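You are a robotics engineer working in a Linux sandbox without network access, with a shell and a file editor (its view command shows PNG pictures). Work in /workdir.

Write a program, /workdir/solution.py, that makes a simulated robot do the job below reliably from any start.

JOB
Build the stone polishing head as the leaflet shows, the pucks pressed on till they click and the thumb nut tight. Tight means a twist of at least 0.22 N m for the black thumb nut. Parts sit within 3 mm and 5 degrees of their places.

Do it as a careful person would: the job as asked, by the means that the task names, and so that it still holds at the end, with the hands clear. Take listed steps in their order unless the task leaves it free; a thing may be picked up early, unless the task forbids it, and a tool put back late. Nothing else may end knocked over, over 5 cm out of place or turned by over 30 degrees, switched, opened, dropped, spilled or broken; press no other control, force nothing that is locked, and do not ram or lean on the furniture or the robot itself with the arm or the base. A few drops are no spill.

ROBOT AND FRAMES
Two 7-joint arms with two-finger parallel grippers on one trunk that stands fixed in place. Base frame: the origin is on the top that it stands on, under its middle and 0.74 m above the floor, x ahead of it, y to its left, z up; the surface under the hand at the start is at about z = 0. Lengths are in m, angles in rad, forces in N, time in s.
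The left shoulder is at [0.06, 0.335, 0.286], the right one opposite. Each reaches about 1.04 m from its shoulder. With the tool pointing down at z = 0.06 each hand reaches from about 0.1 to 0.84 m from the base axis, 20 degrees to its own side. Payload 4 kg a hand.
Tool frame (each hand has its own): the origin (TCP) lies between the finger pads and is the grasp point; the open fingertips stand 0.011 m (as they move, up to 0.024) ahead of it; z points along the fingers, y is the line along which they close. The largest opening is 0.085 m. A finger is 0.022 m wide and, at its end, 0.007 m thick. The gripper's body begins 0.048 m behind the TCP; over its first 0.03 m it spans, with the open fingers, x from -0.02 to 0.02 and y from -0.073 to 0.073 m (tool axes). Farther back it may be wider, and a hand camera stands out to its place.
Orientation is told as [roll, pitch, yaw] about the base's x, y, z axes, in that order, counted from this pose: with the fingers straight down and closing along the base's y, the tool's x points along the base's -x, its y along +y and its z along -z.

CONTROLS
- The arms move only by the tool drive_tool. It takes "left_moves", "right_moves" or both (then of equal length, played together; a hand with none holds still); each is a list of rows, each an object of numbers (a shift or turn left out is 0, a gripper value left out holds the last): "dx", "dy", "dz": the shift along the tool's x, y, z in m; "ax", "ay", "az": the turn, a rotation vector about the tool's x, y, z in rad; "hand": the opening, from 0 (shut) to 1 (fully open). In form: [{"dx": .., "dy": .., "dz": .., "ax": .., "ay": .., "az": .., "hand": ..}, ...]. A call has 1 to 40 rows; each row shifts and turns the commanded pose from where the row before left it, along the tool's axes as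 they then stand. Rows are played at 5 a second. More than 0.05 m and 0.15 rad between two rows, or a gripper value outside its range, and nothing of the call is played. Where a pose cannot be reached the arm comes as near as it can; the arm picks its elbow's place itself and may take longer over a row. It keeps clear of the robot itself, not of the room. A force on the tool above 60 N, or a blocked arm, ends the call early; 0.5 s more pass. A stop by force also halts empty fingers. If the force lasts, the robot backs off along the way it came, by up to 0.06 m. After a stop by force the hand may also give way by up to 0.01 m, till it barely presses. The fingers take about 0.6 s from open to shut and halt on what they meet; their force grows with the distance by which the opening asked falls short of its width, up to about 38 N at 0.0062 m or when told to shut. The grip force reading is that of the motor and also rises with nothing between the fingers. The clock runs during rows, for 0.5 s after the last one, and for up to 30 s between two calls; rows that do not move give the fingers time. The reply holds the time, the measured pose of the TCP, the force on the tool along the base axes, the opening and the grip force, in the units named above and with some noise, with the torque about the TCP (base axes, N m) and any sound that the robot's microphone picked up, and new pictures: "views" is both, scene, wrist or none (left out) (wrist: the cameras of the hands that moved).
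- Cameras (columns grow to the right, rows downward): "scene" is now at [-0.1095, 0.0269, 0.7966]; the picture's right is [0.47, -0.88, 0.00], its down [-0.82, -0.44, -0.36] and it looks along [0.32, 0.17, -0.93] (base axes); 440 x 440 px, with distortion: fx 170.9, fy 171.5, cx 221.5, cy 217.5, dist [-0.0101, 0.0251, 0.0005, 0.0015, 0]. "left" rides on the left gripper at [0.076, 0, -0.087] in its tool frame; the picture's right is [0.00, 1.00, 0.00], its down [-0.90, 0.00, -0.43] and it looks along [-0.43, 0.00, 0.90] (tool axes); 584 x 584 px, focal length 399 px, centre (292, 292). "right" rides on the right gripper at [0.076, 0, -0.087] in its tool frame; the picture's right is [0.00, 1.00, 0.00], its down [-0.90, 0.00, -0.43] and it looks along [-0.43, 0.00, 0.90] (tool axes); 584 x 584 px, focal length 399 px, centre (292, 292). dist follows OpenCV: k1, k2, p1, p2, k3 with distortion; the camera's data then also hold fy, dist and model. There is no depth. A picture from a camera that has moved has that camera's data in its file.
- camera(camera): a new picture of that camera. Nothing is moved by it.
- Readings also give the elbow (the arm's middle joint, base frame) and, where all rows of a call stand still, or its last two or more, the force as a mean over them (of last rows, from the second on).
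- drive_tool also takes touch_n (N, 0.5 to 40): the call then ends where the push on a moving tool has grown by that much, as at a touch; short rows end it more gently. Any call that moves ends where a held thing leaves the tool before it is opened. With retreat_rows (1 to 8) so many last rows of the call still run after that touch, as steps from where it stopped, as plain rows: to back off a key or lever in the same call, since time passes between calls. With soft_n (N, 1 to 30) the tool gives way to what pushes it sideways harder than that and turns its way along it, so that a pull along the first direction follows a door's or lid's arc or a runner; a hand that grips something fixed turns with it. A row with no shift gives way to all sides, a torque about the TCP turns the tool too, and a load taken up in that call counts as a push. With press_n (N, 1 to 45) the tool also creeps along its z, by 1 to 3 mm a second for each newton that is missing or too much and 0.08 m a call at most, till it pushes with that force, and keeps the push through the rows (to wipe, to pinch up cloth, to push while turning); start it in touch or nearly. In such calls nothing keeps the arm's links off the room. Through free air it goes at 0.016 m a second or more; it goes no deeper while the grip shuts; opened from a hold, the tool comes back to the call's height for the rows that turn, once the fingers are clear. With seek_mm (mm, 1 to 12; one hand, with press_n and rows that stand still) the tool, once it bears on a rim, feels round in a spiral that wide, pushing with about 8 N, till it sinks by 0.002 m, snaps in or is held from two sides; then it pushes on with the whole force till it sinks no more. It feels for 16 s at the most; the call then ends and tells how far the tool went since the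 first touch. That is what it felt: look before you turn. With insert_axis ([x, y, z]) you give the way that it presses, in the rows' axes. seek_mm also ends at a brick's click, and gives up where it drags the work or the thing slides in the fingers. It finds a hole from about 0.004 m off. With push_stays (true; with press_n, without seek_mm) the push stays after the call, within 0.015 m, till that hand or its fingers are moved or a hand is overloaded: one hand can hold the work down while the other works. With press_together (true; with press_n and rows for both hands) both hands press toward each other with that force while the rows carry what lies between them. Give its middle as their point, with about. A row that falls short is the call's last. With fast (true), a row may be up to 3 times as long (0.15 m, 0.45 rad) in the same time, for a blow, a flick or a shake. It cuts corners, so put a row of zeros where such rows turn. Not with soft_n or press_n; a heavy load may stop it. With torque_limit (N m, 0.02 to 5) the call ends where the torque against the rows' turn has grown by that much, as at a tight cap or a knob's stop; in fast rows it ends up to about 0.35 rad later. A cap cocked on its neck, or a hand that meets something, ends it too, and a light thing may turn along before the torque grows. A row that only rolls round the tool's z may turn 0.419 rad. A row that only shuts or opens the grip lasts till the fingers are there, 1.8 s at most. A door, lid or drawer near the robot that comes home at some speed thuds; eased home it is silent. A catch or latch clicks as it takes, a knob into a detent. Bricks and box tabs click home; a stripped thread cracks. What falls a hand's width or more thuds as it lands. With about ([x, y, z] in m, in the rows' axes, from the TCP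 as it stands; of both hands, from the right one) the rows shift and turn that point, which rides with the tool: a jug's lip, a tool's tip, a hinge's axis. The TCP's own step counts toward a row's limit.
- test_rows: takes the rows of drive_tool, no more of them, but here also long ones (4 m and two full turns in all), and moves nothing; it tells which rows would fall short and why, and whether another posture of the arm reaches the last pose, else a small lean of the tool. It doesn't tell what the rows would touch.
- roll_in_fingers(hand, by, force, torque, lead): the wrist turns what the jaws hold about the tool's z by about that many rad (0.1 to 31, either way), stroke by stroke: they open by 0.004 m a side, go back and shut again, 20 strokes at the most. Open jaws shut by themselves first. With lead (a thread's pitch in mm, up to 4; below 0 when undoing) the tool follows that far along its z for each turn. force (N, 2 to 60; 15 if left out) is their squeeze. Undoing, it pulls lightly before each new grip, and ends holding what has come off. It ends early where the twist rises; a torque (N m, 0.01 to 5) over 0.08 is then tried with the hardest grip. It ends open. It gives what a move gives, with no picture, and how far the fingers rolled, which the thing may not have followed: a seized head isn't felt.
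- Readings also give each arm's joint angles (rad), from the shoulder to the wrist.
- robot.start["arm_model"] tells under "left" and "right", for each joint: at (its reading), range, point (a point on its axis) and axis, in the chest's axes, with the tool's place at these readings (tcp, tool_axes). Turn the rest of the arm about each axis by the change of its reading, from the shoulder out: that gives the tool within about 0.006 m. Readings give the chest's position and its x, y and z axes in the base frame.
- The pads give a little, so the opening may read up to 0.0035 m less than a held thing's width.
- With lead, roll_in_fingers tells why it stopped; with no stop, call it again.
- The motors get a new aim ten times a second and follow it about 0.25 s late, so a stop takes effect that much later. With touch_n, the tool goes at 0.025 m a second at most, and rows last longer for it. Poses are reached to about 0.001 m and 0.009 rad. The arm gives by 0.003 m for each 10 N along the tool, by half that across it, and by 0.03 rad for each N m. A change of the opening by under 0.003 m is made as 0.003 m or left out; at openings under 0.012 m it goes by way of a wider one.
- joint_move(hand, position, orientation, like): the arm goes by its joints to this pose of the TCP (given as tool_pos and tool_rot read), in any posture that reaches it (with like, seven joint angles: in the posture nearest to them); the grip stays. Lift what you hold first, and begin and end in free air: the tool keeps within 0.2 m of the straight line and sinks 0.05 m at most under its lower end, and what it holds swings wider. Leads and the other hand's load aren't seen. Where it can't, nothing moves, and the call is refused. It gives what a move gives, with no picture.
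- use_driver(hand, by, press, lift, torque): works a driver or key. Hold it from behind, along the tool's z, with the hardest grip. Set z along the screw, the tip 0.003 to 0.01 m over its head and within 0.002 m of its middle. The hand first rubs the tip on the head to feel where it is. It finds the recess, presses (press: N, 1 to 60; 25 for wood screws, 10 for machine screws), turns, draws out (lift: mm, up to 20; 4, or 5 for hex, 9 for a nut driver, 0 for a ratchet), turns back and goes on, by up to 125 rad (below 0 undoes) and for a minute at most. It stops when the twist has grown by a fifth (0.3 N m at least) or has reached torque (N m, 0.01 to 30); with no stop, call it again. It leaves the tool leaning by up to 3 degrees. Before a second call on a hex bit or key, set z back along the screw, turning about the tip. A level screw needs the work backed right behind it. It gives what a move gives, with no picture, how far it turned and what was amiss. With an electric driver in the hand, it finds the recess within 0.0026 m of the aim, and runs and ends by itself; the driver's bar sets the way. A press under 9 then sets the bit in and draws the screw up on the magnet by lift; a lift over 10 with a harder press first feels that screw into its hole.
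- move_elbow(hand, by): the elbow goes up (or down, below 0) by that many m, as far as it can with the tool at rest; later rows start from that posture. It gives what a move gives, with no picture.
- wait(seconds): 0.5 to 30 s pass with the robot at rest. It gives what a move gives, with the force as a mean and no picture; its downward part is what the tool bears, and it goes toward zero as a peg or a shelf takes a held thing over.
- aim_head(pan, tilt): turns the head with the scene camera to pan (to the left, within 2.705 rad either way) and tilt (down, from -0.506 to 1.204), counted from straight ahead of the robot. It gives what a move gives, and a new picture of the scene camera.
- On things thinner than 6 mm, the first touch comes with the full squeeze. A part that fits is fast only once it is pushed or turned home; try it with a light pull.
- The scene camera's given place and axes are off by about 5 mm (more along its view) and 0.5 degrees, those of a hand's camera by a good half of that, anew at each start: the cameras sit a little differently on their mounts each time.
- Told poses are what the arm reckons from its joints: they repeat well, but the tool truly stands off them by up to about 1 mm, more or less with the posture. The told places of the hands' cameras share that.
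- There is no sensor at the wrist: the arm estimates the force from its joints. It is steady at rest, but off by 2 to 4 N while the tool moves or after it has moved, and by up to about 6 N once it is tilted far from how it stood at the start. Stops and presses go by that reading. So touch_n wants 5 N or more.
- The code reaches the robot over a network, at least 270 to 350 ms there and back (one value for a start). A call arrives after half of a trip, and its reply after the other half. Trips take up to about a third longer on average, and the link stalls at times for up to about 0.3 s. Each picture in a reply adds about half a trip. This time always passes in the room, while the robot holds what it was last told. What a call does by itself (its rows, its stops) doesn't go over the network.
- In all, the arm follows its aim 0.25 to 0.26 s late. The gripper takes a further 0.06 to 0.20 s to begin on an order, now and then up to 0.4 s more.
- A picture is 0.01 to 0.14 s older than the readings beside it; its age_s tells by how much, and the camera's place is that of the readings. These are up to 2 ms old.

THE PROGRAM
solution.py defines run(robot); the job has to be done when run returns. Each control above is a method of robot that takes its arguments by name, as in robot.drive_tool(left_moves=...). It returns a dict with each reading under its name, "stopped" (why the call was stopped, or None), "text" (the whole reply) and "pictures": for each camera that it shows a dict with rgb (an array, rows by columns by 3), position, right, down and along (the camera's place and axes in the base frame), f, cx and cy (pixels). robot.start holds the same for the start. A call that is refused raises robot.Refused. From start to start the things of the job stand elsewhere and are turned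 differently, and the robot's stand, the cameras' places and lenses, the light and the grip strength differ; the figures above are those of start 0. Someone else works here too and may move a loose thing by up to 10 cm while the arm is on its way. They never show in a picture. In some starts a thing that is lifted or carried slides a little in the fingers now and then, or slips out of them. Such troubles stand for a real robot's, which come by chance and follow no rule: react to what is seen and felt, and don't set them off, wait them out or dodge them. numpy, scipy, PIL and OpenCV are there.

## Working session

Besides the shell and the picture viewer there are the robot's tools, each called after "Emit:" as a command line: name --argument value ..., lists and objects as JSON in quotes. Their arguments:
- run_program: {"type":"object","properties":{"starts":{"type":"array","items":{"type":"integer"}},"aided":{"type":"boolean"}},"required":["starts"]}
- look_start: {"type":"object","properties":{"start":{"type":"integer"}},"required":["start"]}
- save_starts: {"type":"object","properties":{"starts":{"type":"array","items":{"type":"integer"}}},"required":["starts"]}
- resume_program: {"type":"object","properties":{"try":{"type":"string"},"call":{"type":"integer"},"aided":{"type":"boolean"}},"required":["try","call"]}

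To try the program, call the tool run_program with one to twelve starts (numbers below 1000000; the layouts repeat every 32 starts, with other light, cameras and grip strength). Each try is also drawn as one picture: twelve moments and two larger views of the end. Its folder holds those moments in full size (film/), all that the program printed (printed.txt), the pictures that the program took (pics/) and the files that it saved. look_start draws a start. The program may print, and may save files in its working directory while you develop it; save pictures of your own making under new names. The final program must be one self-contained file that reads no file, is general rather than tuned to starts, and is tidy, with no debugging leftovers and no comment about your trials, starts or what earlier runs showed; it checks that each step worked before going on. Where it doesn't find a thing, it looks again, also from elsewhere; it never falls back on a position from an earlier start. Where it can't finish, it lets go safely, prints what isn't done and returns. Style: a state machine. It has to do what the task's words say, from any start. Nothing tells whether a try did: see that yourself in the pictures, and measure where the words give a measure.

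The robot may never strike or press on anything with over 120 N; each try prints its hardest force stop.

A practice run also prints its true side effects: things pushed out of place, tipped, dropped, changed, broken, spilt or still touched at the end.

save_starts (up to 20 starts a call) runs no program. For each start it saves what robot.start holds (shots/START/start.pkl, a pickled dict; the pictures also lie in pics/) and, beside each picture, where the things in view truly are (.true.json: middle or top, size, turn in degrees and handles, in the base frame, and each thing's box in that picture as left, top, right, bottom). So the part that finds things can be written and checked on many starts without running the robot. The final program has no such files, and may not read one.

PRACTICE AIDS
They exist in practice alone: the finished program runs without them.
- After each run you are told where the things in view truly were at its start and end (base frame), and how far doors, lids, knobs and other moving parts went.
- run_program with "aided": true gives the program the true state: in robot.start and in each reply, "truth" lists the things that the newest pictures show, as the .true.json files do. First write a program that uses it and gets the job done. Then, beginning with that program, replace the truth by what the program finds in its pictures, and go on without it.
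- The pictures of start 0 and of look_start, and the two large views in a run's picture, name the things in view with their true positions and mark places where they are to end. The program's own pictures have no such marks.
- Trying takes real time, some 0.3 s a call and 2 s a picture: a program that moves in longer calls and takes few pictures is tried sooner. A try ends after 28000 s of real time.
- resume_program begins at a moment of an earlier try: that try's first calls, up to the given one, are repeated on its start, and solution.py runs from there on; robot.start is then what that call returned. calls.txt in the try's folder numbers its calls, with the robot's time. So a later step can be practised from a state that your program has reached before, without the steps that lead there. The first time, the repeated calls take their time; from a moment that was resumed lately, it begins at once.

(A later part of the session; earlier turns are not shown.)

```bash
cd /workdir; cat src/c_arm.py src/d_table.py
```

```text
# ---------------------------------------------------------------------- arms

UPPER_ARM, FOREARM, HAND_LENGTH, LINK_RADIUS = 0.4208, 0.3143, 0.3095, 0.05
ROW_SHIFT, ROW_TURN = 0.045, 0.14
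FINGERS_DOWN = np.diag([-1.0, 1.0, -1.0])


class Setback(Exception):
    """A step did not work; the state machine recovers from it."""


def tool_axes(poses):
    heading, tilt = np.moveaxis(np.asarray(poses, float)[..., 3:], -1, 0)
    cos, sin = np.cos(heading), np.sin(heading)
    x = np.stack([cos * np.cos(tilt), sin * np.cos(tilt), -np.sin(tilt)], axis=-1)
    y = np.stack([sin, -cos, np.zeros_like(heading)], axis=-1)
    return np.stack([x, y, np.cross(x, y)], axis=-1)


def pose_place(pose):
    return make_place(pose[:3], tool_axes(pose))


def place_pose(place):
    return np.r_[place[:3, 3], wrap(bearing(place[:3, 1]) + TURN / 4), np.arctan2(-place[2, 0], -place[2, 2])]


def raised(poses, height):
    return poses + np.array([0, 0, height, 0, 0])


def difference(start, end):
    """The shift and the rotation vector, in the axes of start, that lead to end."""
    step = inverse(start) @ end
    return np.r_[step[:3, 3], Rotation.from_matrix(step[:3, :3]).as_rotvec()]


def excess(value, limit):
    return np.maximum(value - limit, 0)


def corner_angle(side, other_side, opposite):
    return np.arccos(np.clip((side ** 2 + other_side ** 2 - opposite ** 2) / (2 * side * other_side), -1, 1))


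class Body:
    """The link to the robot, with its newest readings."""

    def __init__(self, robot):
        self.robot, self.readings = robot, dict(robot.start)
        self.clicked = False  # set when a click is heard
        self.arms = [Arm(self, 'left'), Arm(self, 'right')]

    def call(self, control, **arguments):
        try:
            reply = getattr(self.robot, control)(**arguments)
        except self.robot.Refused as refusal:
            raise Setback(f'{control} was refused: {refusal}') from refusal
        self.readings.update(reply)
        self.clicked |= any('heard' in line and ('snap' in line or 'click' in line)
                            for line in reply['text'].splitlines())
        return reply


class Arm:
    """One arm with its hand and camera."""

    def __init__(self, body, name):
        self.body, self.name, self.side = body, name, 1 if name == 'left' else -1
        joints = body.readings['arm_model'][name]['point']
        self.shoulder = np.add(body.readings['chest position'], [*joints[0][:2], joints[1][2]])
        self.tone = None
        self.mount = np.zeros(6)
        self.calibrated = False

    def reading(self, name):
        return self.body.readings[f'{self.name}_{name}']

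    @property
    def place(self):
        axes = Rotation.from_euler('xyz', self.reading('tool_rot')).as_matrix() @ FINGERS_DOWN
        return make_place(self.reading('tool_pos'), axes)

    @property
    def pose(self):
        return place_pose(self.place)

    @property
    def opening(self):
        return self.reading('grip_width')

    @property
    def wrist(self):
        return apply(self.place, np.array([0, 0, -HAND_LENGTH]))

    # What poses would be like.

    def posture(self, poses):
        """The joint angles (n x 7) that give these poses with the elbow straight up, and the wrists."""
        axes = tool_axes(poses)
        wrists = poses[:, :3] - HAND_LENGTH * axes[..., 2] - self.shoulder
        span, azimuth = length(wrists), bearing(wrists)
        lean = np.arccos(wrists[:, 2] / span) - corner_angle(UPPER_ARM, span, FOREARM)
        bend = np.pi - corner_angle(UPPER_ARM, FOREARM, span)
        rest = Rotation.from_euler('ZY', np.c_[azimuth, lean + bend]).inv().as_matrix() @ axes
        joints = np.c_[-azimuth, lean, 0 * lean, bend, bearing(rest[:, :2, 2]), np.arccos(rest[:, 2, 2].clip(-1, 1)),
                       np.arctan2(-rest[:, 2, 1], rest[:, 2, 0])]
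        joints[:, ::2] *= self.side
        return joints, wrists

    def strain(self, poses):
        """How awkward the poses are for the joints; infinite where they are out of reach."""
        joints, wrists = self.posture(poses)
        swing, _, _, _, roll, pitch, twist = abs(joints.T)
        span = length(wrists)
        possible = ((span > 0.248) & (span < 0.726) & (length(wrists[:, :2]) > 0.17)
                    & (swing < 2.9) & (roll < 1.4) & (pitch < 1.98) & (twist < 2.7))
        strain = (0.06 * twist ** 2 + 2 * excess(twist, 2.2) + 2 * excess(0.3, pitch) + excess(roll, 0.6)
                  + excess(swing, 2.2) + 20 * excess(span, 0.69) + 20 * excess(0.26, span))
        return np.where(possible, strain, np.inf)

    def costs(self, poses, points, relief):
        """Strain plus the risk that the links, or these points of the tool frame, touch something."""
        flat = poses.reshape(-1, 5)
        costs = self.strain(flat)
        reached = flat[np.isfinite(costs)]
        if len(reached):
            joints, wrists = self.posture(reached)
            azimuth, lean = bearing(wrists), joints[:, 1]
            elbows = UPPER_ARM * np.c_[direction(azimuth) * np.sin(lean)[:, None], np.cos(lean)]
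            across = np.c_[direction(azimuth + TURN / 4), 0 * lean]
            links = [self.shoulder + elbows + share * (wrists - elbows) + side * LINK_RADIUS * across
                     for share in np.linspace(0, 1, 8) for side in (-1, 0, 1)]
            links = np.stack(links, axis=1) - [0, 0, LINK_RADIUS]
            swung = self.shoulder + np.stack([elbows + side * 0.13 * across for side in (-1, 1)], axis=1)
            hands = reached[:, None, :3] + points @ tool_axes(reached).transpose(0, 2, 1)
            costs[np.isfinite(costs)] += (relief.risk(np.hstack([hands, links]))
                                          + relief.overhang(np.hstack([hands[:, ::5], links, swung])))
        return costs.reshape(poses.shape[:-1])

    def around(self, azimuth, radius, height, twist=0.0, tilt=0.0):
        """The pose whose wrist lies in that direction from the shoulder, that far out and that high."""
        pose = np.r_[self.shoulder[:2] + radius * direction(azimuth), height, azimuth - twist, tilt]
        pose[:3] += HAND_LENGTH * tool_axes(pose)[:, 2]
        return pose

    # Moves.

    def rows(self, places, pace=ROW_SHIFT, spin=ROW_TURN):
        """Rows that lead from where the tool is through these places."""
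        rows, start = [], self.place
        for end in places:
            step = difference(start, end)
            count = int(max(length(step[:3]) / pace, length(step[3:]) / spin)) + 1
            stations = [start @ offset(step * k / count) for k in range(count + 1)]
            rows += [dict(zip(('dx', 'dy', 'dz', 'ax', 'ay', 'az'), difference(*pair).tolist()))
                     for pair in zip(stations, stations[1:])]
            start = end
        return rows

    def play(self, rows, **options):
        reply = self.body.call('drive_tool', **{f'{self.name}_moves': rows}, **options)
        if 'out of reach' in reply['text']:
            raise Setback(f'the {self.name} arm fell short')
        return reply

    def move(self, *places, pace=ROW_SHIFT):
        """Moves through free air and comes to rest."""
        reply = self.play(self.rows(places, pace) + [{}])
        if reply['stopped']:
            raise Setback(reply['stopped'])

    def rise(self, height):
        self.move(level(z=height) @ self.place, pace=0.015)

    def follow(self, legs):
        """Moves along a route, and keeps the elbow from swinging out."""
        if legs is None:
            raise Setback(f'no clear way for the {self.name} hand')
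        for leg in legs:
            self.move(*[pose_place(pose) for pose in leg])
            across = direction(bearing(self.wrist - self.shoulder) + TURN / 4)
            if abs((self.reading('elbow') - self.shoulder)[:2] @ across) > 0.05:
                self.body.call('move_elbow', hand=self.name, by=0.2)

    def jump(self, pose):
        """Goes by the joints to a pose high over the table, with the elbow straight up."""
        orientation = Rotation.from_matrix(tool_axes(pose) @ FINGERS_DOWN).as_euler('xyz')
        self.body.call('joint_move', hand=self.name, position=pose[:3].tolist(), orientation=orientation.tolist(),
                       like=self.posture(pose[None])[0][0].tolist())

    def lower(self, depth, force=8.0, pace=0.004):
        """Goes straight down till the push on the tool has grown by that force.  Tells if it has."""
        rows = self.rows([level(z=-depth) @ self.place], max(pace, depth / 36))
        return bool(self.play(rows + [{}], touch_n=force)['stopped'])

    def seek(self, force):
        """From a touch, feels round for the way in, and pushes straight down till the load bears again."""
        self.play([{}] * 3, press_n=force, seek_mm=3, insert_axis=(-self.place[2, :3]).tolist())

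    def press(self, force):
        """From a touch, pushes down till it clicks, gives way or bears that force, and eases off again."""
        floor, most = self.place[2, 3] - 0.004, self.reading('ft_force')[2] + force
        down, up = (self.rows([level(z=step) @ self.place]) for step in (-0.003, 0.003))
        for count in range(1, 14):
            stopped = self.play(down + [{}] * 2)['stopped']
            if stopped or self.body.clicked or self.reading('ft_force')[2] > most or self.place[2, 3] < floor:
                break
        self.play(up * (1 if stopped else count) + [{}])

    def swing(self, centre, angle, end=None, **options):
        """Turns the tool about the vertical through a point, while it drifts to the place `end`."""
        def arc(start, share):
            return level(*centre, 0, angle * share) @ level(*-centre) @ start

        drift = np.zeros(6) if end is None else difference(self.place, arc(end, -1))
        shares = np.linspace(0, 1, int(abs(angle) / 0.13) + 2)[1:]
        places = [arc(self.place @ offset(drift * share), share) for share in shares]
        return self.play(self.rows(places) + [{}], **options)

    def grip(self, opening):
        self.play([{'hand': min(opening / FULL_OPENING, 1.0)}])

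    def pause(self):
        self.play([{}] * 3)

    # Pictures.

    def picture(self):
        """A picture of the hand's camera, taken at rest, with the readings that belong to it."""
        return self.play([{}], views='wrist')['pictures'][self.name], dict(self.body.readings)

    def view(self, picture, readings):
        """The view of a picture, without the pixels that the robot itself may cover."""
        view = View(picture, self.tone, self.mount)
        tool = view.told @ inverse(CAMERA)
        fingers = finger_pieces(readings[f'{self.name}_grip_width'])
        view.clear = view.without(tool, fingers, 4 if self.calibrated else 16)
        for arm in self.body.arms:
            axes = Rotation.from_euler('xyz', readings[f'{arm.name}_tool_rot']).as_matrix() @ FINGERS_DOWN
            tip = np.array(readings[f'{arm.name}_tool_pos'])
            chain = [arm.shoulder * [1, 1, 0.12], arm.shoulder, readings[f'{arm.name}_elbow'],
                     tip - HAND_LENGTH * axes[:, 2], tip]
            for start, end in list(zip(chain, chain[1:]))[:2 if arm is self else 4]:
                view.cover(np.linspace(start, end, 14), LINK_RADIUS)
        return view

    def look(self):
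        return self.view(*self.picture())


# --------------------------------------------------------------------- table

CELL = 0.0025
GROUND = np.stack(np.broadcast_arrays(np.arange(-0.35, 1.15, CELL)[:, None], np.arange(-1.1, 1.25, CELL), 0.0), axis=-1)
TRUNK = Shape().tube(0, 50, 0, 90).add(Shape().tube(0, 30, 0, 900), level(-0.015))
ARM_FOOT = Shape().tube(0, 56, 0, 400)


def cells(points):
    """The index into the maps of the cells under these points."""
    index = np.rint((points[..., :2] - GROUND[0, 0, :2]) / CELL).astype(np.int32)
    return index[..., 0].clip(0, GROUND.shape[0] - 1), index[..., 1].clip(0, GROUND.shape[1] - 1)


def window(centre, radius):
    low, high = cells(centre[:2] - radius), cells(centre[:2] + radius)
    return slice(low[0], high[0] + 1), slice(low[1], high[1] + 1)


def grown(layer, count):
    return cv2.dilate(layer, cv2.getStructuringElement(cv2.MORPH_ELLIPSE, (2 * count + 1,) * 2))


class Relief:
    """How high things stand on the table, and where the table ends."""

    def __init__(self, heights, unexplained, outline):
        self.heights = heights
        self.walls = outline[outline[:, 0] > -0.6]  # The robot's back is to the open room.
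        self.solid = grown(heights, 1)
        self.near = [grown(np.maximum(heights, 0.022 * unexplained, dtype=np.float32), 1),
                     grown(heights, 3), grown(heights, 6)]

    def risk(self, points):
        """For each set of points: infinite if one is inside a thing, else the more the nearer they come."""
        index, height = cells(points), points[..., 2]
        risk = sum(weight * (height < layer[index]).any(axis=-1) for weight, layer in zip((0.4, 0.7, 0.2), self.near))
        return np.where((height < self.solid[index]).any(axis=-1), np.inf, risk)

    def overhang(self, points):
        """For each set of points, the risk of reaching past the table's edge, where a wall may stand."""
        beyond = (points[..., :2] @ self.walls[:, :2].T + self.walls[:, 2]).max(axis=(-2, -1), initial=-1)
        return np.minimum(60 * excess(beyond, -0.025), 6 + beyond)


# worth: how well it was seen.  Below SURE it may be something else that looks alike.
Thing = namedtuple('Thing', 'kind place worth')
SURE = 0.6


def overlap(thing, other):
    return length(thing.place[:2, 3] - other.place[:2, 3]) < 0.8 * (thing.kind.radius + other.kind.radius)


class Table:
    """What the cameras have shown of the table and of the things on it."""

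    def __init__(self, arms):
        self.arms = arms
        self.seen = np.zeros(GROUND.shape[:2], bool)
        self.wood = np.zeros(GROUND.shape[:2], bool)
        self.doubt = np.ones(GROUND.shape[:2], np.float32)
        self.outline = np.array([[0.0, 0.0, -1.0]])
        self.leaflets = []
        self.things = []
        self.disc = None
        self.head = disc_shape()
        self.surveyed = False

    def inside(self, points, margin=0.0):
        return (points[..., :2] @ self.outline[:, :2].T + self.outline[:, 2]).max(axis=-1) < -margin

    def map_wood(self, view):
        pixels = view.project(GROUND)
        seen = view.read(view.clear, pixels) & (length(GROUND - view.eye) < 2.3 * view.eye[2])
        wood = view.read(ndimage.binary_opening(view.colours['wood'], iterations=2), pixels) & seen
        self.seen |= seen
        self.wood |= wood
        near = length(GROUND - view.eye) < 0.65
        self.doubt *= np.where(seen & near, np.where(wood, 0.03, 0.4), np.where(wood, 0.3, 1))

    def map_furniture(self):
        """Finds the table's outline and the leaflets that stand on it."""
        labels, count = ndimage.label(ndimage.binary_opening(self.wood, iterations=4))
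        large = np.flatnonzero(np.bincount(labels.ravel())[1:] * CELL ** 2 > 0.03) + 1
        if not len(large):
            raise Setback('the table is not in view')
        top = np.isin(labels, large)
        hull = cv2.convexHull(GROUND[top & ~ndimage.binary_erosion(top)][:, :2].astype(np.float32))
        self.outline = ConvexHull(cv2.approxPolyDP(hull, 0.006, True)[:, 0]).equations
        rim = GROUND[(top & ~ndimage.binary_erosion(top) & self.inside(GROUND, 0.03))][::5, :2]
        self.leaflets = []
        for _ in range(2):
            if not len(rim):
                break
            score, best = self._leaflet_match(np.c_[rim, np.zeros(len(rim))], lattice((0,), (0,), np.arange(90) * TURN / 90))
            for size in (0.004, 0.0015):
                ticks = np.arange(-5, 6) * size
                score, best = self._leaflet_match(best + lattice(ticks, ticks, (0,)), lattice((0,), (0,), 2.5 * ticks))
            if score > 1.05:
                self.leaflets.append(level(*best[:2], 0, best[2]))
                rim = rim[length(rim - apply(self.leaflets[-1], np.array([0.1, 0, 0]))[:2]) > 0.4]

    def _leaflet_match(self, starts, turns):
        """The best of the places (x, y, yaw) for a straight foot with wood before and beside it."""
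        along = np.linspace(-0.204, 0.204, 18)
        front, back = lattice((-0.005, -0.012), along), lattice((0.004, 0.04, 0.08), along)
        beside = np.array([(x, side * (0.215 + x)) for x in (0.005, 0.015, 0.03) for side in (-1, 1)])
        best = (-np.inf, None)
        for turn in turns:
            places = starts + turn
            axes = level(yaw=places[0, 2])[:2, :2]
            front_at, back_at, beside_at = (cells(places[:, None, :2] + points @ axes.T) for points in (front, back, beside))
            scores = (self.wood[front_at].sum(axis=1) / np.maximum(self.seen[front_at].sum(axis=1), 20)
                      + 0.5 * self.wood[beside_at].mean(axis=1) - 3 * self.wood[back_at].mean(axis=1)
                      - excess(0.5, self.seen[back_at].mean(axis=1)))
            if scores.max() > best[0]:
                best = (scores.max(), places[scores.argmax()])
        return best

    def note(self, *views):
        """Brings the places of the disc and of the loose parts up to date with these views."""
        if self.disc is None:
            discs = [thing for view in views for thing in self._things_in(view, DISC)]
            if discs:
                disc = max(discs, key=lambda thing: thing.worth)
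                self.disc, self.things = disc.place, self.others(disc)
        for view in views:
            for thing in list(self.things):
                pixels = view.project(apply(thing.place, thing.kind.shape.marks[0][1]))
                if view.read(view.clear & view.colours['wood'], pixels).mean() > 0.7 and thing.kind is not SPLASH:
                    self.lose(thing)
            for thing in [thing for kind in PARTS for thing in self._things_in(view, kind)]:
                if all(thing.worth > 0.8 * other.worth for other in self.things if overlap(thing, other)):
                    self.add(thing)

    def _is_free(self, point):
        on_disc = self.disc is not None and length(point[:2] - self.disc[:2, 3]) < DISC.radius + 0.008
        on_leaflet = any(leaflet_top(apply(inverse(place), point)[:2]) for place in self.leaflets)
        return self.inside(point) and not on_disc and not on_leaflet

    def _things_in(self, view, kind):
        shape, turn = self.shape_of(kind), 0.1 * bool(kind.period)
        for score, place in spot(view, kind):
            if self._is_free(place[:3, 3]):
                if kind in (DISC, NUT):
                    place = best_turn(view, shape, place, kind.period)
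                found = fit(view, shape, place, (0.004, 0.004, 0, 0, 0, turn), (0.005, 0.005, 0, 0, 0, turn))
                if found.share > 0.3:
                    yield Thing(kind, found.place, score * found.share / length(place[:3, 3] - view.eye))

    def shape_of(self, kind):
        return self.head if kind is DISC else kind.shape

    def others(self, thing):
        return [other for other in self.things if thing is None or not overlap(thing, other)]

    def add(self, thing):
        self.things = self.others(thing) + [thing]

    def remove(self, thing):
        self.things = self.others(thing)

    def lose(self, thing):
        if thing.kind is DISC:
            self.disc = None
        else:
            self.remove(thing)
        self.suspect(thing.place[:3, 3])

    def suspect(self, point):
        """Makes the surroundings of a point the next to be searched."""
        self.doubt += 20 * np.exp(-(length(GROUND[..., :2] - point[:2]) / 0.11) ** 2)

    def all_of(self, kind):
        return [thing for thing in self.things if thing.kind is kind]

    def heights(self, without=None):
        standing = [(TRUNK.top, level(), 0.08)] + [(ARM_FOOT.top, level(*arm.shoulder[:2]), 0.08) for arm in self.arms]
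        standing += [(leaflet_top, place, 0.3) for place in self.leaflets]
        standing += [(thing.kind.shape.top, thing.place, 0.12) for thing in self.others(without)]
        if self.disc is not None:
            standing.append((self.head.top, self.disc, 0.12))
        heights = np.zeros(GROUND.shape[:2], np.float32)
        for top, place, radius in standing:
            part = window(place[:3, 3], radius)
            heights[part] = np.maximum(heights[part], top(apply(inverse(place), GROUND[part])[..., :2]))
        return heights

    def unexplained(self):
        """The cells that were never seen bare and that no known thing accounts for."""
        return grown((self.wood | (self.heights() > 0)).astype(np.uint8), 4) == 0

    def relief(self, without=None):
        return Relief(self.heights(without), grown(self.unexplained().astype(np.uint8), 4), self.outline)
```

```bash
cd /workdir; cat src/e_plan.py
```

```text
# ------------------------------------------------------------------ planning

TILTS = [0.0] + [side * tilt for tilt in (0.1, 0.2, 0.29, 0.37, 0.44, 0.51, 0.58, 0.66) for side in (-1, 1)]
ALL_ROUND = np.arange(36) * TURN / 36
HOVER = 0.05  # of the hand over a grasp, for a last look
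CARRY = 0.068  # of a carried part's foot over the table; the splash ring may droop and goes higher
PICK_PLAY, RELEASE_PLAY = 0.012, 0.007  # how much wider than a part the fingers open


def holds(kind):
    """The poses that the hand can take on a part, in the part's frame."""
    flips = (np.pi, 0.0) if kind in (BRUSH, SPLASH) else (0.0,)
    poses = np.array([(0, 0, 0, flip + TURN / 4 * (kind is SPLASH), tilt) for flip in flips for tilt in TILTS])
    heading, tilt = poses[:, 3:].T
    # A tilted pad reaches low with one corner only, so that corner goes to the part's middle.
    poses[:, :2] = [SPLASH_WALL * (kind is SPLASH), 0] - (0.02 * tilt).clip(-0.006, 0.006)[:, None] * direction(heading)
    poses[:, 2] = kind.tips + FINGER_HALF_WIDTH * abs(np.sin(tilt))
    poses[:, :3] -= tip_reach(kind.width) * tool_axes(poses)[..., 2]
    return poses


def turned_poses(place, local, turns):
    """Poses given in a part's frame, for each turn of the part at that place (poses x turns x 5)."""
    yaws = yaw_of(place) + np.asarray(turns)
    x, y, z, heading, tilt = local.T[..., None]
    parts = (place[0, 3] + x * np.cos(yaws) - y * np.sin(yaws), place[1, 3] + x * np.sin(yaws) + y * np.cos(yaws),
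             place[2, 3] + z, heading + yaws, tilt)
    return np.stack(np.broadcast_arrays(*parts), axis=-1)


def alike(poses, pose, shift, turn):
    return ((length(poses[..., :2] - pose[:2]) < shift) & (abs(wrap(poses[..., 3] - pose[3])) < turn)
            & (abs(poses[..., 4] - pose[4]) < turn / 2))


# hold: the hand's pose in the part's frame.  pick and put: its poses at both ends.  step: the step
# that is done, or None if the part is only set down where a better hold on it can be had.
Plan = namedtuple('Plan', 'cost arm thing hold pick put step')


class Planner:
    """Chooses the hand, its poses and its routes."""

    def __init__(self, table):
        self.table = table
        self.failed = []

    def grasps(self, arm, kind, place, local, turns, play, relief):
        """The poses for these holds and turns, and what each costs."""
        poses = turned_poses(place, local, turns)
        costs = arm.costs(poses, hand_points(kind.width + play), relief) + 2 * poses[..., 4] ** 2
        costs += 0.3 * arm.strain(raised(poses, CARRY).reshape(-1, 5)).reshape(costs.shape)
        costs += 3 * excess(poses[..., 4], 0) ** 2  # The camera gets a flat view on that side.
        for failed_arm, pose in self.failed:
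            costs += 1.5 * (failed_arm is arm) * alike(poses, pose, 0.03, 0.4)
        return poses, costs

    def picks(self, arm, kind, place, local, relief):
        turns = np.arange(0, TURN - 0.01, kind.period) if kind.period else ALL_ROUND
        return self.grasps(arm, kind, place, local, turns, PICK_PLAY, relief)

    def puts(self, arm, step, local, relief):
        turns = (0.0,) if step.kind is BRUSH else ALL_ROUND
        poses, costs = self.grasps(arm, step.kind, self.table.disc @ step.site, local, turns, RELEASE_PLAY, relief)
        if step.kind is NUT:  # It needs room for a sixth of a turn.
            costs = np.max([np.roll(costs, k, axis=1) for k in range(7)], axis=0)
        return poses, costs + 6 * poses[..., 4] ** 2 + (2.5 if step.kind is NUT else 0.7) * abs(poses[..., 4])

    def plan(self, things, steps, current):
        """The cheapest way to get one of these things nearer to one of these steps, or None."""
        kind, arms = steps[0].kind, self.table.arms
        local, relief = holds(kind), self.table.relief()
        puts = [(arm, step, *self.puts(arm, step, local, relief)) for arm in arms for step in steps]
        finisher, _, _, last_costs = min(puts, key=lambda put: put[3].min())
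        plans = []
        for thing, arm in itertools.product(things, arms):
            picks, costs = self.picks(arm, kind, thing.place, local, self.table.relief(thing))
            costs = costs + 0.4 * (arm is not current) + 3 * (thing.worth < SURE)
            for _, step, poses, put_costs in (put for put in puts if put[0] is arm):
                totals = costs.min(axis=1) + put_costs.min(axis=1)
                k = totals.argmin()
                plans.append(Plan(totals[k], arm, thing, local[k], picks[k, costs[k].argmin()],
                                  poses[k, put_costs[k].argmin()], step))
            k = costs.min(axis=1).argmin()
            plans.append(Plan(costs[k].min() + last_costs.min() + 1.6, arm, thing, local[k],
                              picks[k, costs[k].argmin()], None, None))
        for plan in sorted((plan for plan in plans if plan.cost < np.inf), key=lambda plan: plan.cost):
            if plan.step is None:
                plan = plan._replace(put=self.set_down(plan, finisher, local[last_costs.min(axis=1).argmin()]))
            if (plan.put is not None and self.reaches(plan.arm, raised(plan.pick, HOVER))
                    and self.carriage(plan, plan.pick, inverse(pose_place(plan.hold)))):
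                return plan
        return None

    def set_down(self, plan, next_arm, next_hold):
        """A pose at a bare spot where the plan's hand can leave its part and the next hold be taken."""
        kind, relief = plan.thing.kind, self.table.relief(plan.thing)
        bare = (relief.heights == 0) & ~self.table.unexplained() & self.table.inside(GROUND, 0.02)
        room = cv2.distanceTransform(bare.astype(np.uint8), cv2.DIST_L2, 5)[::10, ::10] * CELL
        spots = GROUND[::10, ::10]
        need = length(kind.shape.points[:, :2]).max() + 0.015
        guess = (40 * excess(need + 0.02, room) + 0.5 * length(spots[..., :2] - plan.pick[:2])
                 + sum(10 * excess(abs(length((spots - arm.shoulder)[..., :2]) - 0.47), 0.14) for arm in (plan.arm, next_arm)))
        best = (np.inf, None)
        for spot_, rough in sorted(zip(spots[room > need], guess[room > need]), key=lambda pair: pair[1])[:60:3]:
            poses, costs = self.grasps(plan.arm, kind, level(*spot_), plan.hold[None], ALL_ROUND, PICK_PLAY, relief)
            _, after = self.grasps(next_arm, kind, level(*spot_), next_hold[None], ALL_ROUND, PICK_PLAY, relief)
            totals = rough + costs[0] + (after[0] if kind is BRUSH else after.min())
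            if totals.min() < best[0]:
                best = (totals.min(), poses[0, totals.argmin()])
        return best[1]

    def route(self, arm, start, goal, floor, points, centre=(0.0, 0.0)):
        """Legs of poses that lead to the goal with the TCP no lower than the floor on the way, or None.

        The way curves round the shoulder, and the points (tool frame) have to stay clear on it.
        The hand turns about a centre that is given in the level frame of its heading.
        """
        def lever(poses):
            return centre[0] * direction(poses[:, 3]) + centre[1] * direction(poses[:, 3] + TURN / 4)

        relief, ends = self.table.relief(), np.array([start, goal])
        wrists = bearing(arm.posture(ends)[1])
        ends[:, 3] = wrists + wrap(ends[:, 3] - wrists)
        spokes = ends[:, :2] + lever(ends) - arm.shoulder[:2]
        radii, azimuths = length(spokes), wrists + wrap(bearing(spokes) - wrists)
        best = (np.inf, None)
        for height, bulge in lattice((floor, floor + 0.06, 0.24, 0.34), (0, -0.07, 0.07, -0.15, 0.15, -0.25, 0.25)):
            detour = 3 * abs(height - floor) + 2 * abs(bulge)
            if detour >= best[0]:
                continue
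            first, last = np.maximum(ends, [-np.inf, -np.inf, height, -np.inf, -np.inf])
            span = length([np.ptp(radii), np.ptp(azimuths) * radii.max(), last[2] - first[2], np.pi * bulge])
            count = int(max(span / 0.038, length(last[3:] - first[3:]) / 0.125)) + 1
            shares = np.linspace(0, 1, 3 * count + 1)
            poses = np.linspace(first, last, len(shares))
            radius = np.interp(shares, (0, 1), radii) + bulge * np.sin(np.pi * shares)
            azimuth = np.interp(shares, (0, 1), azimuths)
            poses[:, :2] = arm.shoulder[:2] + radius[:, None] * direction(azimuth) - lever(poses)
            costs = arm.costs(raised(poses, -0.006), points, relief)
            costs[:3] = np.minimum(costs[:3], 5)
            cost = detour + costs.max() + costs.mean()
            if cost < best[0]:
                best = (cost, poses[::3])
        if best[1] is None:
            return None
        legs = np.array_split(best[1][1:], len(best[1]) // 14 + 1)
        if best[1][0, 2] > ends[0, 2] + 0.002:
            legs.insert(0, best[1][:1])
        if best[1][-1, 2] > ends[1, 2] + 0.002:
            legs.append(ends[1:])
        return legs

    def errand(self, arm, start, goal, opening):
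        """The route of an empty hand."""
        return self.route(arm, start, goal, CARRY + 0.025, hand_points(opening))

    def reaches(self, arm, pose):
        return self.errand(arm, self.ready_pose(arm), pose, 0.06) is not None

    def carriage(self, plan, start, held):
        """The route of a hand that holds the plan's part, to over where it is to be put."""
        kind, hold = plan.thing.kind, plan.hold
        goal = np.r_[plan.put[:2], CARRY + 0.016 * (kind is SPLASH) + hold[2], plan.put[3:]]
        points = np.vstack([hand_points(kind.width), apply(held, kind.shape.points[::2])])
        return self.route(plan.arm, start, goal, goal[2], points, apply(level(yaw=-hold[3]), -hold[:3]))

    def sweep(self, arm, plan):
        """The least and the greatest heading between which the hand can turn with the nut."""
        turns = np.arange(-25, 26) * TURN / 36
        site = level(*(self.table.disc @ plan.step.site)[:3, 3], plan.put[3] - plan.hold[3])
        poses = turned_poses(site, plan.hold[None], turns)[0]
        costs = arm.costs(poses, hand_points(NUT.width + RELEASE_PLAY), self.table.relief())
        good = costs < costs[19:26].max() + 0.35
        low = 25 - np.argmin(np.r_[good[24::-1], False])
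        high = min(25 + np.argmin(np.r_[good[26:], False]), low + 25)
        return poses[[low, high], 3]

    def ready_pose(self, arm, twist=0.0):
        """High over the table, before the arm's own shoulder."""
        return arm.around(-0.4 * arm.side, 0.33, 0.71, twist)

    def rest_pose(self, arm):
        """High up and as far out to the arm's own side as the table reaches."""
        poses = np.array([arm.around(arm.side * azimuth, 0.27, 0.74, tilt=-1.1) for azimuth in np.linspace(0.9, -0.5, 8)])
        outside = ~self.table.inside(poses, 0.13)
        return poses[outside.argmin() if not outside.all() else -1]

    def studies(self, arm, thing):
        """Poses from which the camera sees a thing from four sides, as far as the arm can take them."""
        relief, point, chosen = self.table.relief(), thing.place[:3, 3], []
        azimuth = bearing(point - arm.shoulder)
        for twist, far in ((-2.0, 1.0), (-0.7, 1.25), (0.7, 0.9), (2.0, 1.1)):
            poses = lattice((0,), (0,), (0,), azimuth - twist + np.linspace(-0.5, 0.5, 5), TILTS[:11])
            sight = apply(CAMERA, np.array([0, -0.08, 1]) * (0.12 + thing.kind.radius) * far)
            poses[:, :3] = point - tool_axes(poses) @ sight
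            costs = arm.costs(raised(poses, -0.01), hand_points(FULL_OPENING), relief) + 3 * poses[:, 4] ** 2
            if costs.min() < 3 and self.reaches(arm, poses[costs.argmin()]):
                chosen.append(poses[costs.argmin()])
        return chosen

    def viewpoint(self, current, tried):
        """The arm and pose from which the camera would clear up the most doubt."""
        table, best = self.table, (0.0, None, None)
        doubt = (table.doubt * table.inside(GROUND, -0.06) * (table.heights() == 0))[::8, ::8]
        keep = doubt > 0.02 * doubt.max()
        points, doubt = GROUND[::8, ::8][keep], doubt[keep]
        doubt = doubt * (np.min([length((points - arm.shoulder)[:, :2]) for arm in table.arms], axis=0) < 0.85)
        for arm in table.arms:
            poses = np.array([arm.around(azimuth, radius, 0.62, twist) for azimuth, radius, twist in
                              lattice(np.linspace(-2.4, 2.4, 17), (0.28, 0.42, 0.58), np.linspace(-2.2, 2.2, 6))])
            for pose, cost in zip(poses, arm.costs(poses, hand_points(FULL_OPENING), table.relief())):
                if cost > 1.5 or any(alike(pose, other, 0.08, 0.6) for other in tried):
                    continue
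                camera = pose_place(pose) @ CAMERA
                local = apply(inverse(camera), points)
                right, down = (local[:, :2] / np.maximum(local[:, 2:], 0.01)).T
                shown = (abs(right) < 0.62) & (down > -0.62) & (down < 0.25) & (length(local) < 0.65)
                for foot in [np.zeros(2)] + [other.shoulder[:2] for other in table.arms]:
                    rays, to_foot = points[:, :2] - camera[:2, 3], foot - camera[:2, 3]
                    nearest = (rays @ to_foot / (length(rays) ** 2 + 1e-9)).clip(0, 1)
                    shown &= length(nearest[:, None] * rays - to_foot) > 0.07
                gain = (doubt * shown / length(local) ** 2).sum() * (1.0 if arm is current else 0.6)
                if gain > best[0] and self.reaches(arm, pose):
                    best = (gain, arm, pose)
        return best[1:]
```

```bash
cd /workdir; cat src/f_job.py; cat dev/harness.py dev/build.py
```

```text
# ------------------------------------------------------------- state machine

MOST_SETBACKS = 16  # while one part is on its way; searches and set-downs count too
TIGHT = 0.33  # N m: the twist that the nut has to bear, with a margin for the reading


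class Job:
    """Each state is a method that does one stage of the work and returns the next state."""

    def __init__(self, robot):
        self.body = Body(robot)
        self.table = Table(self.body.arms)
        self.planner = Planner(self.table)
        self.todo = list(STEPS)
        self.arm = None  # the arm at work; the other one is parked
        self.plan = None
        self.held = None  # the place of the held part in the tool frame
        self.held_share = 0.0  # how well its edges fitted at the grasp
        self.seat = 0.0  # the height at which it should come to bear
        self.left_at = None  # the tool's place, and the part's in it, when the fingers last opened
        self.tamps = 0
        self.viewpoints = []
        self.setbacks = 0

    # Helpers.

    @property
    def kind(self):
        return self.plan.thing.kind

    @property
    def part(self):
        return self.arm.place @ self.held

    def out_of_patience(self):
        self.setbacks += 1
        return self.setbacks > MOST_SETBACKS

    def use(self, arm):
        if arm is not self.arm:
            self.park()
            self.arm = arm
            arm.jump(self.planner.ready_pose(arm))

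    def park(self):
        if self.arm is not None:
            self.go(self.planner.ready_pose(self.arm))
            self.arm.jump(self.planner.rest_pose(self.arm))
            self.arm = None

    def go(self, pose):
        """Takes the empty hand to a pose, by way of the ready pose if there is no other way."""
        arm, ready = self.arm, self.planner.ready_pose(self.arm)
        legs = self.planner.errand(arm, arm.pose, pose, arm.opening)
        if legs is None:
            arm.follow(self.planner.errand(arm, arm.pose, ready, arm.opening))
            legs = self.planner.errand(arm, ready, pose, arm.opening)
        arm.follow(legs)

    def look(self):
        """Takes a picture and brings the map of the table up to date with it."""
        view = self.arm.look()
        self.table.map_wood(view)
        self.table.note(view)
        return view

    def has_grip(self):
        """Whether the fingers press on something of the part's width, now or once they have settled."""
        def presses():
            return self.arm.reading('finger_force') > 1 and abs(self.arm.opening - self.kind.width) < 0.0035

        if not presses():
            self.arm.pause()
        return presses()

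    def check_grip(self):
        if not self.has_grip():
            raise Setback(f'the {self.kind.name} is not between the fingers')

    def take_hold(self):
        if self.kind.squeeze:
            self.arm.grip(self.kind.squeeze + 0.005)
        self.arm.grip(self.kind.squeeze)
        self.check_grip()

    def let_go(self):
        self.left_at, self.held = (self.arm.place, self.held), None
        self.arm.grip(self.kind.width + RELEASE_PLAY)
        self.arm.rise(HOVER)

    def find_in_hand(self, view, span, sigma):
        """Measures how the part lies in the fingers; x is the hand's heading and z is up.  Gives the fit."""
        tool = self.arm.place
        frame = level(*tool[:3, 3], self.arm.pose[3])
        local = inverse(frame) @ self.part
        squash = np.diag([1, self.arm.opening / RING.width if self.kind is RING else 1, 1, 1])
        found = fit(view, Shape().add(self.kind.shape, squash @ local), frame, span, sigma)
        return Fit(inverse(tool) @ found.place @ local, found.share)

    def track_in_hand(self, view):
        """Follows a part that slides in the fingers, which it mostly does under its own weight."""
        self.check_grip()
        found = self.find_in_hand(view, (0, 0, 0.007, 0, 0, 0), (0.0001, 0.0003, 0.005, 0.002, 0.006, 0.002))
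        if found.share < 0.7 * self.held_share and self.kind is not BRUSH:  # Too little of a brush is in view.
            loose = self.find_in_hand(view, (0.008, 0, 0.008, 0, 0.2, 0), (0.005, 0.001, 0.005, 0.01, 0.2, 0.01))
            found = loose if loose.share > found.share + 0.2 else found
        if found.share > 0.7 * self.held_share:
            self.held = found.place

    def find_disc(self, view, part):
        """Gives the disc's place as this view has it, round the part at the given place."""
        clear = view.without(part, self.kind.shape.corners(), 4)
        for span in ((0.003, 0.003, 0.0015, 0, 0, 0), (0.008, 0.008, 0, 0, 0, 0.08)):
            found = fit(view, self.table.head, self.table.disc, span, (0.003, 0.003, 0.001, 0.002, 0.002, 0.02), clear)
            if found.share > 0.38:
                self.table.disc = level(*found.place[:2, 3], 0, yaw_of(found.place))
                return found.place
        self.table.lose(Thing(DISC, self.table.disc, 0))
        self.arm.calibrated = False
        raise Setback('the drive disc is not where it was')

    def bring(self, goal, height):
        """Shifts and turns the hand till the part is level and that high over a place."""
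        yaw = yaw_of(goal if self.kind is BRUSH else self.part)
        self.arm.move(level(*goal[:2, 3], height, yaw) @ inverse(self.held), pace=0.012)

    def stroke(self, centre, angle):
        """Turns the nut by up to that angle under a light push, and opens the fingers.

        Gives the angle by which the hand has turned and the twist that the nut bore at the end.
        """
        arm, heading = self.arm, self.arm.pose[3]
        arm.move(level(z=-0.0025) @ arm.place)
        end = level(*centre, angle / TURN * THREAD_PITCH, angle) @ level(*-centre) @ arm.place
        if arm.swing(centre, angle, end, torque_limit=0.4)['stopped']:
            arm.swing(centre, -0.08)
        else:
            arm.move(level(z=0.0025) @ arm.place)
        twist = arm.reading('torque')[2]
        arm.grip(NUT.width + RELEASE_PLAY)
        return (arm.pose[3] - heading - 0.3) % -TURN + 0.3, twist - arm.reading('torque')[2]

    # States.

    def survey(self):
        """Looks all round from high up with both hands, and maps the table and what lies on it."""
        arms = sorted(self.body.arms, key=lambda arm: arm.side * arm.place[1, 3])
        for arm in arms:
            arm.rise(max(0.36 - arm.place[2, 3], 0))
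        for arm in arms:
            arm.jump(self.planner.ready_pose(arm, -2.35))
        views = []
        for arm in arms:
            pictures = [arm.picture()]
            for twist in (-0.78, 0.78, 2.35):
                arm.move(pose_place(self.planner.ready_pose(arm, twist)))
                pictures.append(arm.picture())
            arm.tone = wood_tone([picture for picture, _ in pictures])
            views += [arm.view(*picture) for picture in pictures]
        for view in views:
            self.table.map_wood(view)
        self.table.map_furniture()
        self.table.note(*views)
        for arm in arms:
            arm.jump(self.planner.rest_pose(arm))
        self.table.surveyed = True
        return self.choose

    def choose(self):
        """Plans how to get the next part of the leaflet to its place."""
        if not self.todo:
            return self.finish
        if self.table.disc is None:
            return self.search
        kind = self.todo[0].kind
        things = [thing for thing in self.table.all_of(kind) if thing.worth > SURE or len(self.viewpoints) > 2]
        self.plan = self.planner.plan(things, [step for step in self.todo if step.kind is kind], self.arm)
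        if self.plan is None:
            return self.search
        self.use(self.plan.arm)
        return self.approach if self.arm.calibrated else self.calibrate

    def search(self):
        """Looks from a new side at where a missing thing is most likely to be."""
        arm, pose = self.planner.viewpoint(self.arm, self.viewpoints)
        if self.out_of_patience() or arm is None:
            return self.give_up
        self.viewpoints.append(pose)
        self.use(arm)
        self.go(pose)
        self.look()
        return self.choose

    def calibrate(self):
        """Finds how the camera sits on this hand from views of one thing, best the disc, from several sides."""
        options = [(thing, self.planner.studies(self.arm, thing))
                   for thing in (Thing(DISC, self.table.disc, 0), self.plan.thing)]
        thing, poses = max(options, key=lambda option: min(len(option[1]), 3))
        shape, turn = self.table.shape_of(thing.kind), 0.1 * bool(thing.kind.period)
        views, places = [], []
        for pose in poses:
            self.go(pose)
            view = self.arm.look()
            found = fit_at_any_depth(view, thing.kind, shape, thing.place)
            if found.share > 0.45:
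                views.append(view)
                places.append(found.place)
        if len(views) >= 2:
            mount, place, share = fit_mount(views, shape, places, thing.place, turn)
            if share > 0.45:
                self.arm.mount, self.arm.calibrated = mount, True
                place = level(*place[:2, 3], 0, yaw_of(place))
                if thing.kind is DISC:
                    self.table.disc = place
                else:
                    self.table.add(thing._replace(place=place))
                return self.choose
        self.table.lose(thing)
        raise Setback(f'the {thing.kind.name} is not where it was')

    def approach(self):
        """Takes the hand over the part, and makes sure of the part's place from there."""
        thing, kind = self.plan.thing, self.kind
        self.arm.grip(kind.width + PICK_PLAY)
        self.go(raised(self.plan.pick, HOVER))
        view = self.look()
        turn = 0.15 * bool(kind.period)
        score, place = match(view, kind.shape, thing.place, 0.012, 0.001, np.unique([-turn, 0, turn]), least=0.2)
        if kind is NUT:
            place = best_turn(view, kind.shape, place, kind.period)
        found = fit(view, kind.shape, place, (0.002, 0.002, 0, 0, 0, turn), (0.003, 0.003, 0, 0, 0, turn))
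        if score < 0.4 or found.share < 0.35:
            self.table.lose(thing)
            self.table.note(view)
            raise Setback(f'the {kind.name} is not where it was')
        pick = place_pose(found.place @ inverse(thing.place) @ pose_place(self.plan.pick))
        thing = Thing(kind, found.place, score * found.share / length(found.place[:3, 3] - view.eye))
        self.table.add(thing)
        if self.arm.costs(pick, hand_points(kind.width + PICK_PLAY), self.table.relief(thing)) == np.inf:
            raise Setback(f'there is no room for this hold on the {kind.name}')
        self.plan = self.plan._replace(thing=thing, pick=pick)
        return self.grasp

    def grasp(self):
        """Takes the part, and measures how it lies in the fingers while it still stands on the table."""
        arm, kind, pick = self.arm, self.kind, self.plan.pick
        arm.move(pose_place(raised(pick, HOVER - 0.01)))
        if arm.lower(arm.place[2, 3] - pick[2] - 0.003):
            raise Setback(f'the fingers met something on the way to the {kind.name}')
        arm.move(pose_place(pick))
        self.take_hold()
        self.held = inverse(arm.place) @ pose_place(pick) @ inverse(pose_place(self.plan.hold))
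        self.held, self.held_share = self.find_in_hand(arm.look(), (0.002, 0.002, 0, 0, 0, 0),
                                                       (0.001, 0.002, 0, 0, 0, 0.02 * bool(kind.period)))
        self.table.remove(self.plan.thing)
        return self.carry

    def carry(self):
        self.arm.rise(0.02)
        self.arm.follow(self.planner.carriage(self.plan, self.arm.pose, self.held))
        self.check_grip()
        return self.set_down if self.plan.step is None else self.align

    def set_down(self):
        """Leaves the part on a bare spot, from where it can be taken to its place."""
        self.track_in_hand(self.arm.look())
        self.bring(self.part, CARRY - 0.02)
        self.arm.lower(self.part[2, 3] + 0.003)
        if self.part[2, 3] > 0.008:
            raise Setback(f'the {self.kind.name} met something over the table')
        self.table.add(Thing(self.kind, level(*self.part[:2, 3], 0, yaw_of(self.part)), self.plan.thing.worth))
        self.let_go()
        return self.give_up if self.out_of_patience() else self.choose

    def align(self):
        """Brings the part just over its place, judging both from the same pictures."""
        step = self.plan.step
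        for _ in range(6):
            view = self.arm.look()
            self.track_in_hand(view)
            goal = self.find_disc(view, self.part) @ step.site
            height = goal[2, 3] - step.site[2, 3] + step.entry + 0.003
            miss, low = length(goal[:2, 3] - self.part[:2, 3]), abs(self.part[2, 3] - height) < 0.002
            if low and miss < 0.0005:
                break
            if miss > 0.002:
                self.bring(goal, max(self.part[2, 3], height))
            self.bring(goal, height)
            if low and miss < 0.001:
                break
        self.seat = goal[2, 3] - step.site[2, 3] + step.stop
        return self.insert

    def insert(self):
        """Lowers the part into its place, feeling for the way in if it is caught."""
        self.body.clicked, self.tamps = False, 0
        self.arm.lower(self.part[2, 3] - self.seat + 0.005, pace=0.002)
        print('   gap %.1f' % ((self.part[2, 3] - self.seat) * 1000), end='')  # DEBUG
        if self.part[2, 3] > self.seat + 0.0015:
            self.arm.seek(12)
            print(' seek %.1f' % ((self.part[2, 3] - self.seat) * 1000), end='')  # DEBUG
        self.check_grip()
        if self.part[2, 3] > self.seat + 0.0024:
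            raise Setback(f'the {self.kind.name} did not go in')
        return {PUCK.name: self.click, NUT.name: self.screw}.get(self.kind.name, self.release)

    def click(self):
        """Presses the puck home in the grip; where that slides, the fingertips have to do it from above."""
        self.arm.press(30)
        self.let_go()
        return self.check if self.body.clicked else self.tamp

    def tamp(self):
        """Pushes the part home from above with the fingertips."""
        self.tamps += 1
        self.arm.grip(0.022)
        self.arm.lower(HOVER)
        self.arm.press(26 + 10 * self.tamps if self.kind is PUCK else 10)
        print('   tamp', self.kind.name, self.body.clicked, end='')  # DEBUG
        self.arm.move(level(z=HOVER) @ self.left_at[0], pace=0.015)
        return self.check

    def screw(self):
        """Turns the nut down stroke by stroke, till it has twice borne the twist that makes it tight."""
        arm, start, centre = self.arm, self.arm.place, self.part[:2, 3]
        travel = max(self.part[2, 3] - self.plan.step.site[2, 3] - 0.001, 0)
        low, high = self.planner.sweep(arm, self.plan) - self.plan.put[3] + wrap(self.plan.put[3] - arm.pose[3])
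        angle, turned, firm = 0.0, 0.0, 0
        for _ in range(80):
            stroke, twist = self.stroke(centre, low - angle)
            angle, turned = angle + stroke, turned - stroke
            firm = firm + 1 if twist > TIGHT else 0
            print(' [%.1f %.2f]' % (turned / TURN, twist), end='')  # DEBUG
            if firm == 2:
                return self.release
            back = (high - angle + 0.02) // NUT.period * NUT.period if angle < low + 0.6 else 0.0
            angle += back
            sunk = min(turned / TURN * THREAD_PITCH, travel)
            arm.swing(centre, back, level(*centre, -sunk, angle) @ level(*-centre) @ start)
            self.take_hold()
            if turned > 11 * TURN:
                break
        raise Setback('the thumb nut does not get tight')

    def release(self):
        self.let_go()
        return self.check

    def check(self):
        """Makes sure from a picture that the part sits in its place, and that a puck has clicked."""
        step, kind = self.plan.step, self.kind
        self.arm.grip(kind.width + 0.035)
        if kind is SPLASH:
            for pose in self.planner.studies(self.arm, Thing(DISC, self.table.disc, 0))[-1:]:
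                self.go(pose)
        view = self.arm.look()
        disc = self.find_disc(view, self.table.disc @ step.site)
        site = disc @ step.site
        if kind is NUT:
            site = best_turn(view, NUT.shape, site, NUT.period)
        found = fit(view, kind.shape, site, (0, 0, 0.008, 0, 0, 0),
                    (0.0006, 0.0006, 0.005, 0.01, 0.01, 0.01 * bool(kind.period)))
        rise = (apply(inverse(site) @ found.place, kind.shape.points) - kind.shape.points)[:, 2].max()
        print('   check', self.kind.name[:2], round(found.share, 2), round(rise * 1000, 1))  # DEBUG
        if found.share > 0.45 and rise < (0.0018 if kind is BRUSH else 0.0027) and (self.body.clicked or kind is not PUCK):
            self.table.head.add(kind.shape, inverse(disc) @ site)
            self.todo = [other for other in self.todo if other is not step]
            self.setbacks, self.viewpoints = 0, []
            return self.choose
        return self.tamp if kind in (RING, PUCK) and self.tamps < 2 else self.retake

    def retake(self):
        """Takes hold again of a part that does not sit right: the nut to turn it on, others to take them off."""
        if self.out_of_patience():
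            return self.give_up
        place, held = self.left_at
        self.go(raised(place_pose(place), HOVER))
        self.arm.grip(self.kind.width + RELEASE_PLAY)
        self.arm.lower(self.arm.place[2, 3] - place[2, 3])
        self.held = held
        self.take_hold()
        if self.kind is NUT:
            return self.screw
        raise Setback(f'the {self.kind.name} does not sit right')

    def recover(self):
        """Gets the hand clear after a setback; a part that it still holds goes back to the table."""
        if self.out_of_patience():
            return self.give_up
        if self.arm is None:
            return self.choose if self.table.surveyed else self.survey
        plan = self.plan
        if self.held is not None and self.has_grip():
            self.planner.failed.append((self.arm, plan.put))
            spot = None if plan.step else self.planner.set_down(plan, self.arm, plan.hold)
            self.plan = plan._replace(put=plan.pick if spot is None else spot, step=None)
            return self.carry
        dropped, self.held = self.held is not None, None
        if dropped:
            self.table.suspect(self.arm.place[:3, 3])
        elif plan is not None:
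            self.planner.failed.append((self.arm, plan.pick))
        self.arm.grip(self.arm.opening + 0.006)
        self.arm.rise(max(CARRY + 0.03 - self.arm.place[2, 3], 0))
        return self.search if dropped else self.choose

    def give_up(self):
        """Puts down what the hand holds, gets clear and tells what is left."""
        print('Not done:', ', '.join(step.kind.name for step in self.todo))
        with contextlib.suppress(Setback):
            if self.held is not None:
                self.arm.lower(max(self.part[2, 3], 0) + 0.003)
                self.let_go()
            self.park()

    def finish(self):
        self.park()
        print('The polishing head is built.')


def run(robot):
    job = Job(robot)
    state = job.survey
    while state is not None:
        try:
            state = state()
        except Setback as setback:
            print(f'{state.__name__}: {setback}')
            state = job.recover
import pickle as _pickle, time as _time, traceback as _tb
_plain_run=run
_EV=[]
class _Spy:
    def __init__(s,robot):
        s._r=robot; s.start=robot.start; s.Refused=robot.Refused; s._log=[]; s._keep('start',{},robot.start)
    def _keep(s,name,kw,r):
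        c={k:v for k,v in r.items() if k!='pictures'}
        c['pictures']={n:{k:v for k,v in p.items() if k!='rgb'} for n,p in (r.get('pictures') or {}).items()}
        s._log.append((name,kw,c))
    def __getattr__(s,name):
        f=getattr(s._r,name)
        def g(**kw):
            r=f(**kw); s._keep(name,kw,r); return r
        return g
def _snap(job):
    t=job.table; p=job.plan
    return dict(arm=job.arm and job.arm.name, held=job.held, disc=t.disc, things=[(x.kind.name,x.place,x.worth) for x in t.things],
        leaflets=t.leaflets, outline=t.outline, mounts={a.name:a.mount for a in t.arms}, tones={a.name:a.tone for a in t.arms},
        todo=[[i for i,y in enumerate(STEPS) if y is x][0] for x in job.todo],
        plan=p and dict(cost=p.cost,arm=p.arm.name,kind=p.thing.kind.name,place=p.thing.place,hold=p.hold,pick=p.pick,put=p.put,
                        step=None if p.step is None else [i for i,y in enumerate(STEPS) if y is p.step][0]))
def _trace(name):
    f=getattr(Job,name)
    def g(self):
        _EV.append(('state',len(SPY._log),name,_snap(self)))
        try: return f(self)
        except Setback as e:
            _EV.append(('setback',len(SPY._log),name,str(e))); raise
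    g.__name__=name; setattr(Job,name,g)
_src=[n for n in Job.__dict__]
for _n in _src[_src.index('survey'):]:
    if callable(Job.__dict__[_n]) and not _n.startswith('_'): _trace(_n)
_fit=fit
def fit(view,shape,place,span,sigma,clear=None):
    r=_fit(view,shape,place,span,sigma,clear)
    import sys as _s
    _EV.append(('fit',len(SPY._log),_s._getframe(1).f_code.co_name,(r.share,difference(place,r.place)))); return r
def run(robot):
    global SPY
    SPY=spy=_Spy(robot); t=_time.process_time()
    try: _plain_run(spy)
    except Exception: print(_tb.format_exc()[-1200:])
    finally:
        _pickle.dump(spy._log,open('log.pkl','wb')); _pickle.dump(_EV,open('ev.pkl','wb'))
        print('calls',len(spy._log),'pics',sum(len(c['pictures']) for _,_,c in spy._log),'cpu %.0f'%(_time.process_time()-t))
import sys,glob
txt=''.join(open(f).read() for f in sorted(glob.glob('/workdir/src/*.py')))
for extra in sys.argv[1:]: txt+='\n\n'+open(f'/workdir/dev/{extra}.py').read()
open('/workdir/solution.py','w').write(txt); compile(txt,'solution.py','exec'); print(txt.count('\n'),'lines')
```

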